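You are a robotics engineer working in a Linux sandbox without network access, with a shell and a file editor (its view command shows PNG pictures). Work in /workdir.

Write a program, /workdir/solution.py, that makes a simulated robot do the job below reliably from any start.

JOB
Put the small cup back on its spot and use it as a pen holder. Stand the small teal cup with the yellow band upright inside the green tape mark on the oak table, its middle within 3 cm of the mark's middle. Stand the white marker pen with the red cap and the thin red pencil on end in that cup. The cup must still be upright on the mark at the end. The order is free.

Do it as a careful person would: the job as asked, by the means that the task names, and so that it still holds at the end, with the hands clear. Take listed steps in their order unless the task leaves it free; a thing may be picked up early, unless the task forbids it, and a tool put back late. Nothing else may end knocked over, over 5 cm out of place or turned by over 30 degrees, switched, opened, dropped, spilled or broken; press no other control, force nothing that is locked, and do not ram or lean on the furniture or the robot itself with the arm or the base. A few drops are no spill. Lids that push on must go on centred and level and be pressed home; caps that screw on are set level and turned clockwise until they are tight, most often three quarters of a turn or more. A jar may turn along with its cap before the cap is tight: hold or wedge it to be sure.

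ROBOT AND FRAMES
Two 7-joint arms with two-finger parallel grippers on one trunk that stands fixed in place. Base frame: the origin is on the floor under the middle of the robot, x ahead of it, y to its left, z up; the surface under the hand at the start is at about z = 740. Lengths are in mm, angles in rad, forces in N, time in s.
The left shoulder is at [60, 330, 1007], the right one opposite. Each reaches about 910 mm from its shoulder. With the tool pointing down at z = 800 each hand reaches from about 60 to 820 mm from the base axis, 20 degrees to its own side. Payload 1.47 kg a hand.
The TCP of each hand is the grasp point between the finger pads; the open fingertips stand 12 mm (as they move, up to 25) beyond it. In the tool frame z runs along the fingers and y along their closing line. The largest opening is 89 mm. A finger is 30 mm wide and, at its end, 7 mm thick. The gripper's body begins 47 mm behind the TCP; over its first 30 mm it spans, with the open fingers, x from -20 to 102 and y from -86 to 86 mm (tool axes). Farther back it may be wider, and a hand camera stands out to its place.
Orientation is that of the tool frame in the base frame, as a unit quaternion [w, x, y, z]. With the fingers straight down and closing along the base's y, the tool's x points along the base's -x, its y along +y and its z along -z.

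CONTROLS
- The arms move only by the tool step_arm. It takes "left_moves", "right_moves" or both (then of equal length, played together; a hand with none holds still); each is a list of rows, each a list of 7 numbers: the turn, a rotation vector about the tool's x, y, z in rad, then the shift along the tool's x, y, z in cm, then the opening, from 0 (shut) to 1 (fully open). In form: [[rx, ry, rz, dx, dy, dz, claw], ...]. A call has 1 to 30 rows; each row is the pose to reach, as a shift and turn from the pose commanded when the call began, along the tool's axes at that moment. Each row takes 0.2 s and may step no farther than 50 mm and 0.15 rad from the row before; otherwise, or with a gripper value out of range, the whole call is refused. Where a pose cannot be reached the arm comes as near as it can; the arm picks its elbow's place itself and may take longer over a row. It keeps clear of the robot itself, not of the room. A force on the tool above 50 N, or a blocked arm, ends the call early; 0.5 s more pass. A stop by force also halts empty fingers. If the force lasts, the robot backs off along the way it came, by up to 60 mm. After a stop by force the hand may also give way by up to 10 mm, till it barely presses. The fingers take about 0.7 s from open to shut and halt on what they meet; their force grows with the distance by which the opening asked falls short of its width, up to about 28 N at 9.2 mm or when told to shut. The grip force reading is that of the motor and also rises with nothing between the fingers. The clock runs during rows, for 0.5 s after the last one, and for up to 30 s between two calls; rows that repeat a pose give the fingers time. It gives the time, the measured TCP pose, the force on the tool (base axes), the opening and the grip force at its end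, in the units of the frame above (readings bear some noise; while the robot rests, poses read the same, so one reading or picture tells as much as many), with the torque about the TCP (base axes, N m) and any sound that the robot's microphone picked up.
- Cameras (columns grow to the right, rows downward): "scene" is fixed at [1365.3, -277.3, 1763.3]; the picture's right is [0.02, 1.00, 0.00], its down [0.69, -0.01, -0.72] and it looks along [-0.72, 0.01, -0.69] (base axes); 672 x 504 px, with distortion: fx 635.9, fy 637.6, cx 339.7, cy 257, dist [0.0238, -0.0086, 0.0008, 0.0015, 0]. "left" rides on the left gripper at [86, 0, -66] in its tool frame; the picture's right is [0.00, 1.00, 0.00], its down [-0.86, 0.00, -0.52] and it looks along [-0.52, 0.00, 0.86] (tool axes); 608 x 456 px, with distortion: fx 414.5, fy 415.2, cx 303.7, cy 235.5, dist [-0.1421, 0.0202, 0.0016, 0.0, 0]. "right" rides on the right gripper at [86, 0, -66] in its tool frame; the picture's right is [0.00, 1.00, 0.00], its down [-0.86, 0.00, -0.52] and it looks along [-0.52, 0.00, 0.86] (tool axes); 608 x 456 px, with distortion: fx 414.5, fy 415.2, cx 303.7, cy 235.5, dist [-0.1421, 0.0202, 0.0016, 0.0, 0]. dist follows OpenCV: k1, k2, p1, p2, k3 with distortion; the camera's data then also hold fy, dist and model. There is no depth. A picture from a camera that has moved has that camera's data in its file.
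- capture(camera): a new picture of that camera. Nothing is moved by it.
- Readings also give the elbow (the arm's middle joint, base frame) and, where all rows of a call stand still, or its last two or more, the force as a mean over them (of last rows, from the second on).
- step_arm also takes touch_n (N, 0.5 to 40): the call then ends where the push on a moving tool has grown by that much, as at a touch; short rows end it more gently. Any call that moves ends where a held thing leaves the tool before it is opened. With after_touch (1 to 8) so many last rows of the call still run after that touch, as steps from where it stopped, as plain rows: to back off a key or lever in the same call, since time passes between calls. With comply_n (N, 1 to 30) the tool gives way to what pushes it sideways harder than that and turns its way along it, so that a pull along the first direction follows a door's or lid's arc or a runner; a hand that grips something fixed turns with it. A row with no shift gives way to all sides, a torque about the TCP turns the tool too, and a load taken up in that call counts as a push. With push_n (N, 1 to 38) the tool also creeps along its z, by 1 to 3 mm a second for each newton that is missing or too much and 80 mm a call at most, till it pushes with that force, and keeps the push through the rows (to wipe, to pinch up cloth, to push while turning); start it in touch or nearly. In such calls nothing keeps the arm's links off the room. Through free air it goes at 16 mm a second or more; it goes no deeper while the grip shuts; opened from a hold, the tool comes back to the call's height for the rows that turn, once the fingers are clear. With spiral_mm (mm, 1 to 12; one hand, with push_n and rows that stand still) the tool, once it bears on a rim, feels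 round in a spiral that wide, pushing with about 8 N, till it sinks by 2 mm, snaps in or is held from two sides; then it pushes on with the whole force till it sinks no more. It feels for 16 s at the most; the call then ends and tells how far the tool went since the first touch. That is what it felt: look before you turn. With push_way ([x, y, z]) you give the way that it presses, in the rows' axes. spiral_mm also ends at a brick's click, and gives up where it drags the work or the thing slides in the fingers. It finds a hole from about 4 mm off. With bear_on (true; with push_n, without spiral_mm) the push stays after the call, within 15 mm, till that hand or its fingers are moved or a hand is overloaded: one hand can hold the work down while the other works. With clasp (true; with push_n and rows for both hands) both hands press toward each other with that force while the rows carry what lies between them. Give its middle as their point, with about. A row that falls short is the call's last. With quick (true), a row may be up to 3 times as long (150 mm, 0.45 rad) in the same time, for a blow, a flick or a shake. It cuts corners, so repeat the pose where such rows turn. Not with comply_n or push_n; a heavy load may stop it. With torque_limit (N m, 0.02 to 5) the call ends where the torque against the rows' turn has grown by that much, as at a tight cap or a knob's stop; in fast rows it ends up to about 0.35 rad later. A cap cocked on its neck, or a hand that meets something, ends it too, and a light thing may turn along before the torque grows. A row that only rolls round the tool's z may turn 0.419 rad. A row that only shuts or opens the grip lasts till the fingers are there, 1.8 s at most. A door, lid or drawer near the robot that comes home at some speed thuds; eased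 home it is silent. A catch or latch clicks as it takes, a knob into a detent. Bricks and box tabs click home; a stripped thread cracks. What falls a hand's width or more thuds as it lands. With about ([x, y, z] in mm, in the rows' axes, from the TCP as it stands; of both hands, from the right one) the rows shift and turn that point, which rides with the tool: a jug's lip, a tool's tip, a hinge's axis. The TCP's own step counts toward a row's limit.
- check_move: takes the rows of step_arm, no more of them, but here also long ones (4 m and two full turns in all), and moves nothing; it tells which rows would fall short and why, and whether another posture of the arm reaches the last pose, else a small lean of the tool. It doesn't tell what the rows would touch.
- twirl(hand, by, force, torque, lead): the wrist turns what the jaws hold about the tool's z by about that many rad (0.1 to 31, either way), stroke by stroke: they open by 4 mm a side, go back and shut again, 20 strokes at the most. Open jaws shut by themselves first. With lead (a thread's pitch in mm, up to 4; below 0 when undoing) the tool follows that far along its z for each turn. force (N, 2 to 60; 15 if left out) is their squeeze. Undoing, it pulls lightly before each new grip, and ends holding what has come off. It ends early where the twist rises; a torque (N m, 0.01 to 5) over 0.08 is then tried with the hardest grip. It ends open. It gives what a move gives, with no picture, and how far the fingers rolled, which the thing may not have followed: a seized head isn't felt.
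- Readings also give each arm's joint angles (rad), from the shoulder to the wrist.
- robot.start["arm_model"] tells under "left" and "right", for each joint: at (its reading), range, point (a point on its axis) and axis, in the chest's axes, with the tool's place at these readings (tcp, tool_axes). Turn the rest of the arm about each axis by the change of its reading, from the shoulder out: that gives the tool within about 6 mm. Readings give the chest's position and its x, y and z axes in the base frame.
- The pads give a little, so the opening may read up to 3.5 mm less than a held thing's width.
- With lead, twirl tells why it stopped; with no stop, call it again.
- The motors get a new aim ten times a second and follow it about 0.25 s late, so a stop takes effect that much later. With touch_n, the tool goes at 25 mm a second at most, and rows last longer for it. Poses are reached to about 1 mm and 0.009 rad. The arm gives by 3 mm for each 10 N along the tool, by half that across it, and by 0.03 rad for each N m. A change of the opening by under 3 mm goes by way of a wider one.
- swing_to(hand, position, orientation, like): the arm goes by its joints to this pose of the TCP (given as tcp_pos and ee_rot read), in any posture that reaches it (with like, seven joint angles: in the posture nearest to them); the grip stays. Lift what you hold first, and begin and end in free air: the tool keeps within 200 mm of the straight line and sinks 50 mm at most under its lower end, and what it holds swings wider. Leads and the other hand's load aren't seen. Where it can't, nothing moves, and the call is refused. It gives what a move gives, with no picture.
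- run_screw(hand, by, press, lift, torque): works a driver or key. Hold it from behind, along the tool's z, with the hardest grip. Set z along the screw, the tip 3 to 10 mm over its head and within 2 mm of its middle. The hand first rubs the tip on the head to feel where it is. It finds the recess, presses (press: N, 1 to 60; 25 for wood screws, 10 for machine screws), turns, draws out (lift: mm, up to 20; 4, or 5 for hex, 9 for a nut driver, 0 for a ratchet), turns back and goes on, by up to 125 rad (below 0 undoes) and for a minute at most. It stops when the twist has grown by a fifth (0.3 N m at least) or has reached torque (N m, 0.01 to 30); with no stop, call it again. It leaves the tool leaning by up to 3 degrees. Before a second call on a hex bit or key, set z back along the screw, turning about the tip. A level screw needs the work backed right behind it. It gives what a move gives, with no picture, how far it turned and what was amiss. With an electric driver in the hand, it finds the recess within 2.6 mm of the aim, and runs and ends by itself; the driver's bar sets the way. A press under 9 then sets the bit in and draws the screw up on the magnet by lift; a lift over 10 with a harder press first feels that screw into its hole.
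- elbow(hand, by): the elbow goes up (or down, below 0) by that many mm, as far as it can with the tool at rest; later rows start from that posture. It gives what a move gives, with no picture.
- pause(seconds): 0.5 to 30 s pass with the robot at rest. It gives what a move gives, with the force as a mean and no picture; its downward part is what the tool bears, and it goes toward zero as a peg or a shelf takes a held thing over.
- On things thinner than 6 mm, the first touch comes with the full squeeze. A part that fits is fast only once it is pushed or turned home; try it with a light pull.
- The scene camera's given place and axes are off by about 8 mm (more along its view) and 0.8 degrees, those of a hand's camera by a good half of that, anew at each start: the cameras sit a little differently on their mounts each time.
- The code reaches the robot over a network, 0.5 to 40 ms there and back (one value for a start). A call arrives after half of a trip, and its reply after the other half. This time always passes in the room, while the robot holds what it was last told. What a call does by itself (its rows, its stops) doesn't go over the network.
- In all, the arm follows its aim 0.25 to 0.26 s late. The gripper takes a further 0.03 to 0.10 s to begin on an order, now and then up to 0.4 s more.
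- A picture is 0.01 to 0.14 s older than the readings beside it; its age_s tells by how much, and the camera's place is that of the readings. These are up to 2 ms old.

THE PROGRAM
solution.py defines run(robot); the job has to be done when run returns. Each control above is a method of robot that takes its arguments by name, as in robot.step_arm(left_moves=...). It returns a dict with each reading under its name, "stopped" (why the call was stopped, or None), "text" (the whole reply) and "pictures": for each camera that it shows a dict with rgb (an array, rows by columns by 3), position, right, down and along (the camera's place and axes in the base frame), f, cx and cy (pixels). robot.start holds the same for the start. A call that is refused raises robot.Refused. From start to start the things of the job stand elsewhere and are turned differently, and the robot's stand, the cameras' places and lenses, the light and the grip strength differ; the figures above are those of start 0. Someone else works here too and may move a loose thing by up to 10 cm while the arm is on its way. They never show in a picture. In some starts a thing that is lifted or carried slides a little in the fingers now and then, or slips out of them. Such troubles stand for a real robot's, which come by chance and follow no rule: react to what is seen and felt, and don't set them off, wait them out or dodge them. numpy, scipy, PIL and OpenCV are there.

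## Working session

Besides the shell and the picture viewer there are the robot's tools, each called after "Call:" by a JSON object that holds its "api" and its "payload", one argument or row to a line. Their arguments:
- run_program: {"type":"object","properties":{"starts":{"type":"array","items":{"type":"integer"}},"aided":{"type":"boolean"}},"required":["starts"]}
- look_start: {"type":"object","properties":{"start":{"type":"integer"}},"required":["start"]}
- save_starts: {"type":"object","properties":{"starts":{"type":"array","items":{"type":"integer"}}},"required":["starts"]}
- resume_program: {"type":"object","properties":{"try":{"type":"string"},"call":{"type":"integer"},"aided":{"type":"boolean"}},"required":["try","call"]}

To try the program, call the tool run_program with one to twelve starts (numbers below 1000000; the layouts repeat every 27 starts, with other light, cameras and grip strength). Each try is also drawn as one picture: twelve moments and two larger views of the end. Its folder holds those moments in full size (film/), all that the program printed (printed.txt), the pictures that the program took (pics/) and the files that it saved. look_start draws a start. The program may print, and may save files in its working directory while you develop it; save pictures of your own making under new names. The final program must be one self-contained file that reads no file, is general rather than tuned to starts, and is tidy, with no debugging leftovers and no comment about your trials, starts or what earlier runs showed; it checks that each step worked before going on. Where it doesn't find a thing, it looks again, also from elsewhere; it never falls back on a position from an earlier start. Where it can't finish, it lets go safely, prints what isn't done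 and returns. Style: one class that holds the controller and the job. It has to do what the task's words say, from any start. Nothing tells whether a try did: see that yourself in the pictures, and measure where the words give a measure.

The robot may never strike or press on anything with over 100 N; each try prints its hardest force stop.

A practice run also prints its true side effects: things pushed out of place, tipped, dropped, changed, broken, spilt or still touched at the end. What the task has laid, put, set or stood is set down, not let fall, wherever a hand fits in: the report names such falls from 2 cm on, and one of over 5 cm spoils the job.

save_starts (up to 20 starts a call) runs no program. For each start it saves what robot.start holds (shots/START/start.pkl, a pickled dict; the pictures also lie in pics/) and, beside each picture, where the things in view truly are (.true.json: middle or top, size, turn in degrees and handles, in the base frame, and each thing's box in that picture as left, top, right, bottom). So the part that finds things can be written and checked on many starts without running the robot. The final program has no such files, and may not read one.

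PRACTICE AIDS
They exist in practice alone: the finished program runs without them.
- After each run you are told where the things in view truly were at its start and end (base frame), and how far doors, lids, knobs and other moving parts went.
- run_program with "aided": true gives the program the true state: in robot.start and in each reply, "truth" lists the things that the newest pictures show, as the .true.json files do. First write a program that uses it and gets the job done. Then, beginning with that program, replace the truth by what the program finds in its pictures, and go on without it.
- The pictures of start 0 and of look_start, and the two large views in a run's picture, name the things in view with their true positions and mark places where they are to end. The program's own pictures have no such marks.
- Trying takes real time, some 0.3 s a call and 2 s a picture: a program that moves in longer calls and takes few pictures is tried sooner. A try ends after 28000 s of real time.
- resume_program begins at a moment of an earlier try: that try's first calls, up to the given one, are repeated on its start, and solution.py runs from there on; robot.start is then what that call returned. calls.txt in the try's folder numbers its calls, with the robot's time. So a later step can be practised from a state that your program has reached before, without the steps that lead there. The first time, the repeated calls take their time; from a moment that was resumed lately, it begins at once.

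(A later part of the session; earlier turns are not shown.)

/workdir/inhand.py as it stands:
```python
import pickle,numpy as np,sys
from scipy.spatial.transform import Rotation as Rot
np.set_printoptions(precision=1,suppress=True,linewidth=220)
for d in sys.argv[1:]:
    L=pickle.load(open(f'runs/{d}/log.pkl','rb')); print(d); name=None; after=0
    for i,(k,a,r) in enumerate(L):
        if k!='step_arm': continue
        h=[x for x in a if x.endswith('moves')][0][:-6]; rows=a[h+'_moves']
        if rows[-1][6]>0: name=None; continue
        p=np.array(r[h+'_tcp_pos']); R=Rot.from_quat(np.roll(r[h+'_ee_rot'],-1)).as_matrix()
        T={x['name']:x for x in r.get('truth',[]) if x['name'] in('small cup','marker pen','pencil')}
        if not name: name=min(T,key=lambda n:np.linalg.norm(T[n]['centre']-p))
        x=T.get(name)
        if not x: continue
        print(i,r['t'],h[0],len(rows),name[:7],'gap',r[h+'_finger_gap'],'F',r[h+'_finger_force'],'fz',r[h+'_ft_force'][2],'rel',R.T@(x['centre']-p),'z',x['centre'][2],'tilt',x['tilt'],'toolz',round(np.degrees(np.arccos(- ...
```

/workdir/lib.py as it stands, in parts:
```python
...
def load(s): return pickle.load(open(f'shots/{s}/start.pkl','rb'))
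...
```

```bash
cd /workdir && python inhand.py 007_start0 007_start1 007_start3 007_start6 007_start7 007_start9 007_start15 007_start18 | awk '$4==6 && /z 7[48]/ || /^007/' | cut -c1-130; ls runs/007_start10/pics | grep png | tr '\n' ' '; sed -n 18,24p runs/007_start10/calls.txt | cut -c1-300; python - <<'E'
import pickle
L=pickle.load(open('/workdir/runs/007_start10/log.pkl','rb')); print(L[19][2]['text'][:1500])
L=pickle.load(open('/workdir/runs/007_start21/log.pkl','rb')); print(L[39][2]['text'][:1500])
E
```

```text
007_start0
18 21.8 r 6 small c gap 66.0 F 27.4 fz -0.2 rel [12.9 -0.5 17.2] z 781.0 tilt 0 toolz 45 
82 109.2 r 6 pencil gap 7.4 F 27.7 fz 0.7 rel [57.9  0.3 22.3] z 744.0 tilt 1 toolz 0 
007_start1
19 24.8 r 6 small c gap 65.9 F 27.3 fz -0.1 rel [14.2  0.3 17.2] z 781.0 tilt 0 toolz 45 
39 54.6 r 6 marker  gap 20.3 F 28.3 fz 0.7 rel [43.   0.2 16.8] z 749.0 tilt 0 toolz 0 
66 92.2 r 6 pencil gap 7.5 F 27.9 fz -0.2 rel [57.9 -0.1 21.8] z 744.0 tilt 0 toolz 0 
007_start3
18 22.6 r 6 small c gap 64.9 F 27.8 fz -0.3 rel [-17.1   0.1  13.4] z 781.0 tilt 0 toolz 60 
38 51.8 r 6 marker  gap 16.3 F 20.9 fz 0.2 rel [-44.2  -1.5  17.6] z 749.0 tilt 0 toolz 0 
64 89.2 r 6 pencil gap 7.3 F 27.8 fz 0.6 rel [57.8 -2.2 34.9] z 744.0 tilt 3 toolz 10 
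007_start6
28 29.6 l 6 small c gap 65.1 F 28.1 fz -0.2 rel [-14.3   0.2  17.1] z 781.0 tilt 0 toolz 45 
49 59.3 r 6 marker  gap 16.9 F 26.8 fz 0.0 rel [-40.9  -0.6  35.9] z 749.0 tilt 0 toolz 17 
69 87.7 l 6 marker  gap 20.2 F 26.6 fz -0.7 rel [-43.5   0.1  17.2] z 749.0 tilt 18 toolz 0 
95 129.9 r 6 pencil gap 7.7 F 3.9 fz -0.3 rel [58.5 -0.4 22. ] z 744.0 tilt 0 toolz 0 
007_start7
30 30.2 r 6 small c gap 65.4 F 27.8 fz 0.3 rel [-8.7 -0.2 20.9] z 781.0 tilt 0 toolz 25 
51 57.1 r 6 marker  gap 19.8 F 28.3 fz -0.7 rel [42.  -0.1 31.5] z 749.0 tilt 0 toolz 15 
80 95.8 r 6 pencil gap 7.7 F 28.3 fz 0.4 rel [56.8 -0.  34.5] z 744.0 tilt 0 toolz 10 
007_start9
19 24.9 l 6 small c gap 65.7 F 28.0 fz 2.1 rel [-8.6 -0.4 21.7] z 781.0 tilt 0 toolz 25 
53 63.7 r 6 marker  gap 16.6 F 20.4 fz 0.4 rel [41.1  1.  33.1] z 748.0 tilt 55 toolz 15 
77 98.1 l 6 pencil gap 7.1 F 27.9 fz 0.7 rel [-57.3   1.8  34.5] z 744.0 tilt 6 toolz 10 
007_start15
18 23.0 l 6 small c gap 65.3 F 27.7 fz -0.8 rel [-9.  -0.3 21.3] z 781.0 tilt 0 toolz 25 
40 53.1 r 6 marker  gap 20.2 F 27.1 fz 0.3 rel [43.2 -0.  17.2] z 749.0 tilt 1 toolz 0 
66 91.6 l 6 pencil gap 7.5 F 27.5 fz -0.4 rel [-57.    0.   34.6] z 744.0 tilt 0 toolz 10 
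007_start18
27 29.3 l 6 small c gap 66.1 F 27.5 fz -0.3 rel [-9.2 -0.6 21.1] z 781.0 tilt 0 toolz 25 
47 57.8 l 6 marker  gap 16.7 F 20.0 fz 0.8 rel [41.4  0.7 35.6] z 749.0 tilt 0 toolz 17 
74 93.9 l 6 pencil gap 7.7 F 28.5 fz -0.8 rel [56.9 -0.3 21.7] z 744.0 tilt 0 toolz 0 
000_left.png 000_right.png 000_scene.png 005_left.png 006_right.png 010_left.png 011_right.png 012_scene.png 015_left.png 018_left.png 024_left.png 025_right.png 026_scene.png 032_left.png 033_right.png 034_scene.png 039_left.png 041_left.png 057_left.png 058_right.png 059_scene.png 062_right.png 065_right.png 074_left.png 075_right.png 076_scene.png 088_left.png 089_right.png 090_scene.png 093_left.png 096_left.png 107_left.png 108_right.png 109_scene.png 122_left.png 123_right.png 124_scene.png 18 22.8 s step_arm
19 26.6 s step_arm
20 26.6 s capture
21 26.6 s capture
22 26.7 s capture
23 28.0 s step_arm
24 29.5 s step_arm
t: 26.6
left_tcp_pos: [614.9, 244.3, 839.7]
left_ee_rot: [-0.036, 0.961, 0.17, 0.213]
left_ft_force: [0.3, 1.1, 1.6]
left_wrist_torque: [0.09, -0.02, 0.0]
left_finger_gap: 7.8
left_finger_force: 21.5
left_joint angles: [1.428, 0.923, -1.288, 2.112, 1.169, 0.614, -0.162]
left_elbow: [144.9, 97.3, 1172.2]
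right_tcp_pos: [520.7, -216.8, 1299.2]
right_ee_rot: [-0.104, 0.948, 0.018, 0.301]
right_ft_force: [0.0, 0.7, -0.2]
right_wrist_torque: [0.02, -0.04, -0.03]
right_finger_gap: 88.8
right_finger_force: 0.1
right_joint angles: [0.161, -0.351, 0.03, 1.702, 0.115, 1.15, 0.141]
right_elbow: [11.0, -338.5, 1300.1]
left joints allow a turn about the tool's z of: [4.189, -3.316]
chest position: [0.0, -0.1, 1006.9]
chest axes: [[1.0, 0.0, 0.0], [0.0, 1.0, 0.0], [0.0, 0.0, 1.0]]
t: 55.1
left_tcp_pos: [521.0, 216.8, 1298.3]
left_ee_rot: [0.107, 0.948, -0.019, 0.3]
left_ft_force: [-0.6, 1.2, -0.2]
left_wrist_torque: [-0.05, -0.01, 0.0]
left_finger_gap: 88.9
left_finger_force: 0.0
left_joint angles: [0.199, -0.351, -0.002, 1.705, 0.106, 1.147, 0.147]
left_elbow: [9.9, 338.9, 1302.1]
right_tcp_pos: [625.4, 144.5, 961.1]
right_ee_rot: [0.436, -0.004, 0.9, -0.005]
right_ft_force: [-2.7, 1.7, -1.2]
right_wrist_torque: [-0.09, -0.13, -0.21]
right_finger_gap: 0.0
right_finger_force: 21.3
right_joint angles: [1.012, 0.62, -0.265, 1.496, -0.953, 0.606, -1.616]
right_elbow: [184.7, -158.1, 1215.4]
right joints allow a turn about the tool's z of: [5.76, -1.396]
chest position: [-0.1, 0.2, 1007.0]
chest axes: [[1.0, 0.0001, 0.0002], [-0.0001, 1.0, -0.0003], [-0.0002, 0.0003, 1.0]]
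stopped in row 19 (right hand): the held thing left the tool; the commanded pose is now the measured one
```

View /workdir/runs/007_start10/film.png

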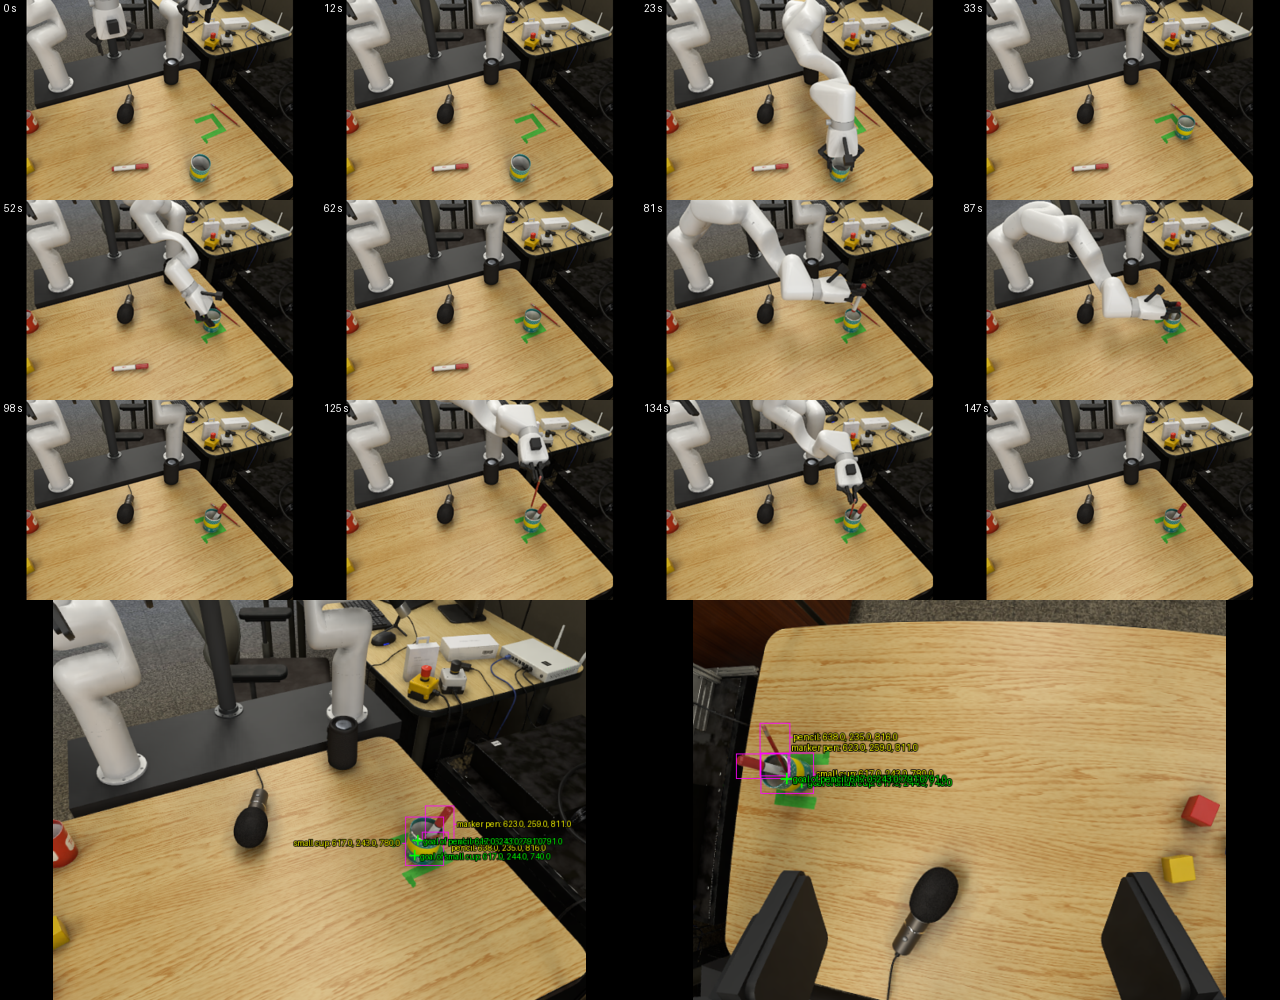

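```bash
cd /workdir && cat > data.py <<'E'
"""Groups of pictures from logs: [(kind, readings, {camera: picture}, truth)]"""
import pickle,glob,numpy as np
def groups(d):
    L=pickle.load(open(f'{d}/log.pkl','rb')); out=[]; now=L[0][2]; T={}; cur=None
    for k,a,r in L:
        for x in r.get('truth',[]) or []: T[x['name']]=x
        if k=='start': out.append(dict(now=now,pics=dict(r['pictures']),T=dict(T)))
        elif k=='capture':
            if cur is None: cur=dict(now=now,pics={}); out.append(cur)
            cur['pics'].update(r['pictures']); cur['T']=dict(T)
        else: now=r; cur=None
    for i,g in enumerate(out):
        n=g['now']; held=[h for h in('left','right') if n[h+'_finger_force']>2 and n[h+'_finger_gap']<80]
        g['kind']='start' if i==0 else 'close' if len(g['pics'])==1 else 'near' if len(g['pics'])==2 else 'load' if held else 'rest' if min(n['left_tcp_pos'][2],n['right_tcp_pos'][2])>1150 else 'other'
    return L[0][2],out
DIRS=sorted(glob.glob('runs/007*'),key=lambda d:int(d.split('start')[1]))
E
python - <<'E'
from data import *; import cv2
ims=[];ld=[]
for d in DIRS:
    s,G=groups(d); print(d,' '.join(g['kind'] for g in G))
    r=[g for g in G if g['kind']=='rest']; n=[g for g in G if g['kind']=='near'][0]
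    ims+= [r[0]['pics']['left']['rgb'],n['pics']['right']['rgb']]
    for g in G:
        if g['kind']=='load' and min(g['now']['left_finger_gap'],g['now']['right_finger_gap'])>3:
            o='left' if g['now']['left_finger_gap']>80 else 'right'; ld+=[g['pics'][o]['rgb'],g['pics']['scene']['rgb']]
def M(ims,c,w,name):
    ims=[cv2.resize(i,(w,w*3//4),interpolation=cv2.INTER_AREA) for i in ims]
    while len(ims)%c: ims.append(0*ims[0])
    cv2.imwrite(name,np.vstack([np.hstack(ims[i:i+c]) for i in range(0,len(ims),c)])[...,::-1])
M(ims,6,330,'v/a.png'); M(ld[:36],6,330,'v/b.png')
E
```

```text
runs/007_start0 start near rest close close rest close other rest close close load other rest close close load rest
runs/007_start1 start near rest close close rest close close load rest close close load rest
runs/007_start2 start near rest close close rest close close rest close close load rest close close load rest close close load rest close close load rest
runs/007_start3 start near rest close close rest close close load rest close close load rest
runs/007_start6 start near rest other rest close close rest close close rest close close load rest close close load rest
runs/007_start7 start near rest close other rest close close rest close close load rest close close load rest
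runs/007_start9 start near rest close close rest close other rest close close load rest close close load rest
runs/007_start10 start near rest close close load rest close close rest close close load rest close close load rest
runs/007_start15 start near rest close close rest close close load rest close close load rest
runs/007_start17 start near rest close close rest close close load
runs/007_start18 start near rest other rest close close rest close close load rest close close load rest
runs/007_start21 start near rest close close rest close close load rest close close load rest close close load rest close close load rest
```

View /workdir/v/a.png

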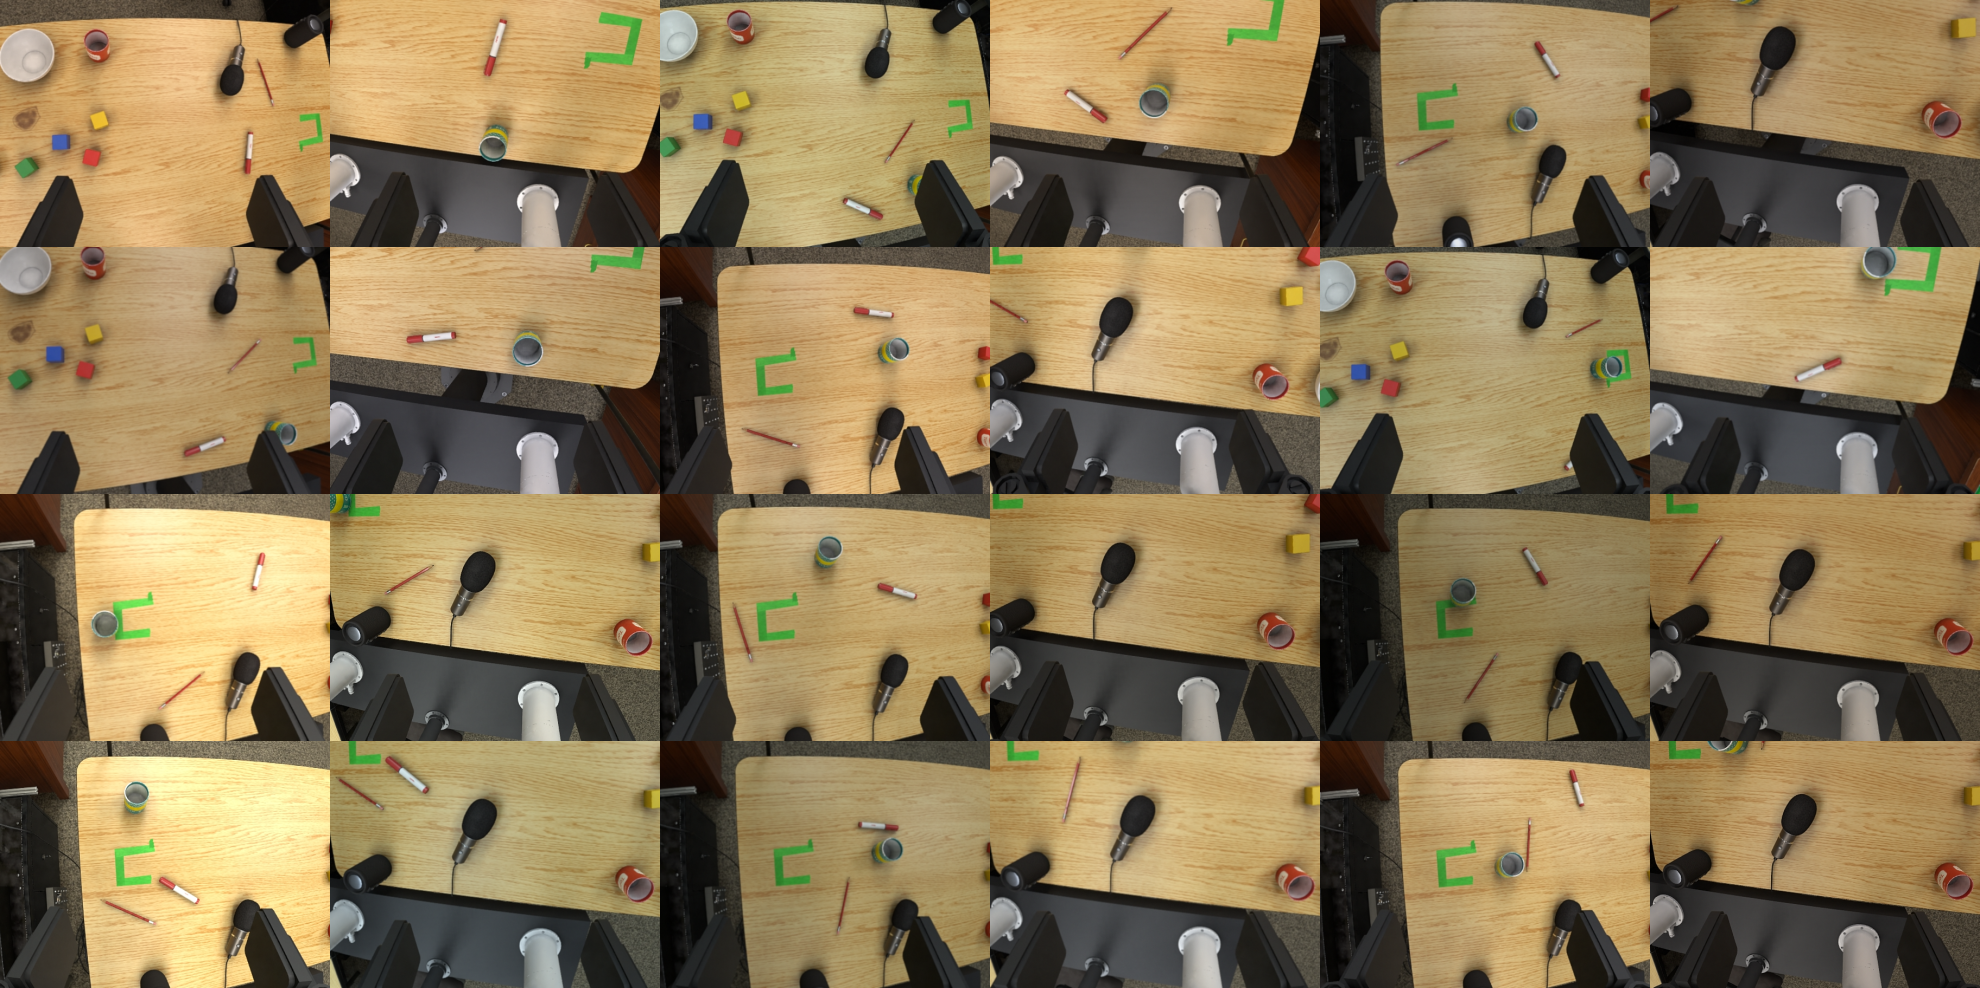

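View /workdir/v/b.png

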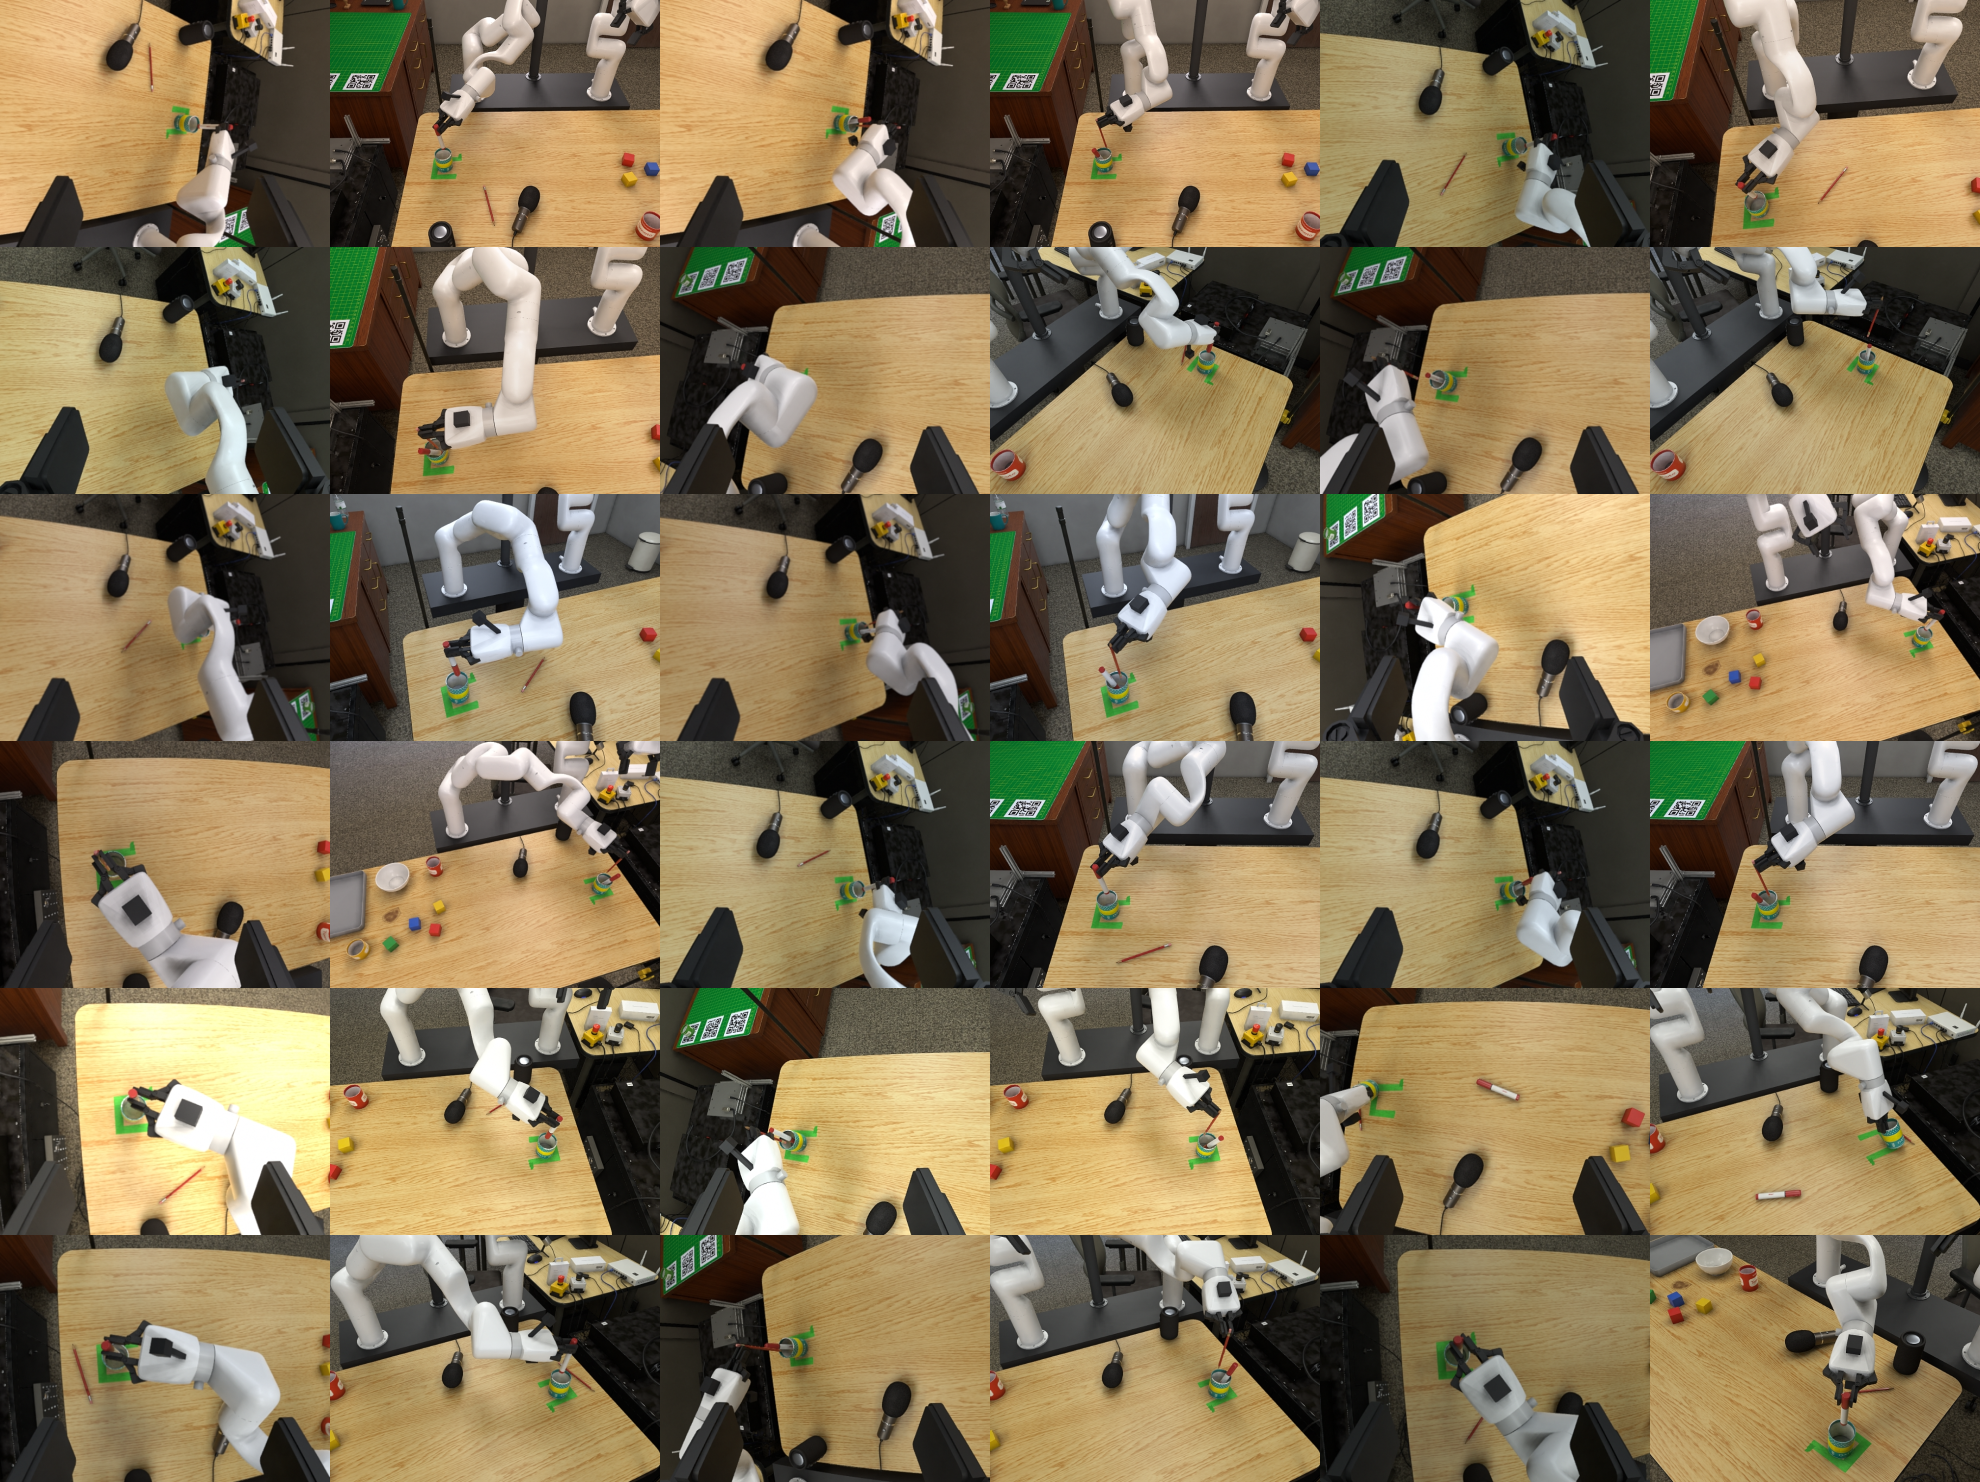

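```bash
cd /workdir && export OMP_NUM_THREADS=1 && cat > t7.py <<'E'
from data import *; import cv2
import matplotlib
E
python t7.py 2>&1 | tail -1; python - <<'E'
from data import *; import cv2
# chroma scatter relative to the table's colour
tiles=[]
for d in DIRS:
    s,G=groups(d); r=[g for g in G if g['kind']=='rest'][0]
    for c in ('left','scene'):
        rgb=r['pics'][c]['rgb']; L=np.log(cv2.GaussianBlur(rgb.astype(np.float32),(0,0),.6)+8)
        u=L[...,0]-L[...,1]; v=L[...,1]-L[...,2]; l=L[...,1]
        w=(u>-.05)&(u<.45)&(v>.2)&(v<.9)&(v>u)&(rgb[...,1]>60); u0,v0,l0=[np.median(a[w]) for a in(u,v,l)]
        print(d,c,round(w.mean(),2),np.round([u0,v0,np.exp(l0)],2))
        im=np.zeros((330,330,3),np.uint8); m=L.max(2)>l0-1.0
        x=np.clip(((u-u0)*100+165).astype(int),0,329)[m]; y=np.clip((230-(v-v0)*100).astype(int),0,329)[m]
        im[:,15::50]=40; im[30::50]=40; im[y,x]=rgb[m]; tiles.append(im)
cv2.imwrite('v/a.png',np.vstack([np.hstack(tiles[i:i+6]) for i in range(0,24,6)])[...,::-1])
E
```

```text
ModuleNotFoundError: No module named 'matplotlib'
runs/007_start0 left 0.79 [  0.22   0.42 176.05]
runs/007_start0 scene 0.42 [  0.23   0.42 166.31]
runs/007_start1 left 0.78 [1.1000e-01 3.9000e-01 1.7437e+02]
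runs/007_start1 scene 0.49 [  0.22   0.41 166.52]
runs/007_start2 left 0.68 [1.5000e-01 3.4000e-01 1.5555e+02]
runs/007_start2 scene 0.43 [1.3000e-01 3.7000e-01 1.6245e+02]
runs/007_start3 left 0.8 [  0.18   0.37 153.72]
runs/007_start3 scene 0.39 [1.2000e-01 3.0000e-01 1.7306e+02]
runs/007_start6 left 0.66 [  0.19   0.37 174.57]
runs/007_start6 scene 0.49 [  0.21   0.4  170.04]
runs/007_start7 left 0.77 [1.1000e-01 3.5000e-01 1.5926e+02]
runs/007_start7 scene 0.42 [1.5000e-01 3.3000e-01 1.7767e+02]
runs/007_start9 left 0.71 [1.4000e-01 3.7000e-01 2.2057e+02]
runs/007_start9 scene 0.54 [1.6000e-01 4.3000e-01 1.9249e+02]
runs/007_start10 left 0.68 [1.5000e-01 3.8000e-01 1.6792e+02]
runs/007_start10 scene 0.5 [1.600e-01 4.200e-01 1.641e+02]
runs/007_start15 left 0.6 [  0.13   0.39 127.45]
runs/007_start15 scene 0.59 [  0.18   0.46 151.89]
runs/007_start17 left 0.67 [1.1000e-01 3.9000e-01 2.2565e+02]
runs/007_start17 scene 0.57 [1.8000e-01 4.4000e-01 1.8527e+02]
runs/007_start18 left 0.61 [1.2000e-01 3.6000e-01 1.4877e+02]
runs/007_start18 scene 0.49 [1.2000e-01 4.2000e-01 1.5943e+02]
runs/007_start21 left 0.6 [1.7000e-01 3.8000e-01 1.7596e+02]
runs/007_start21 scene 0.41 [  0.18   0.41 164.85]
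```

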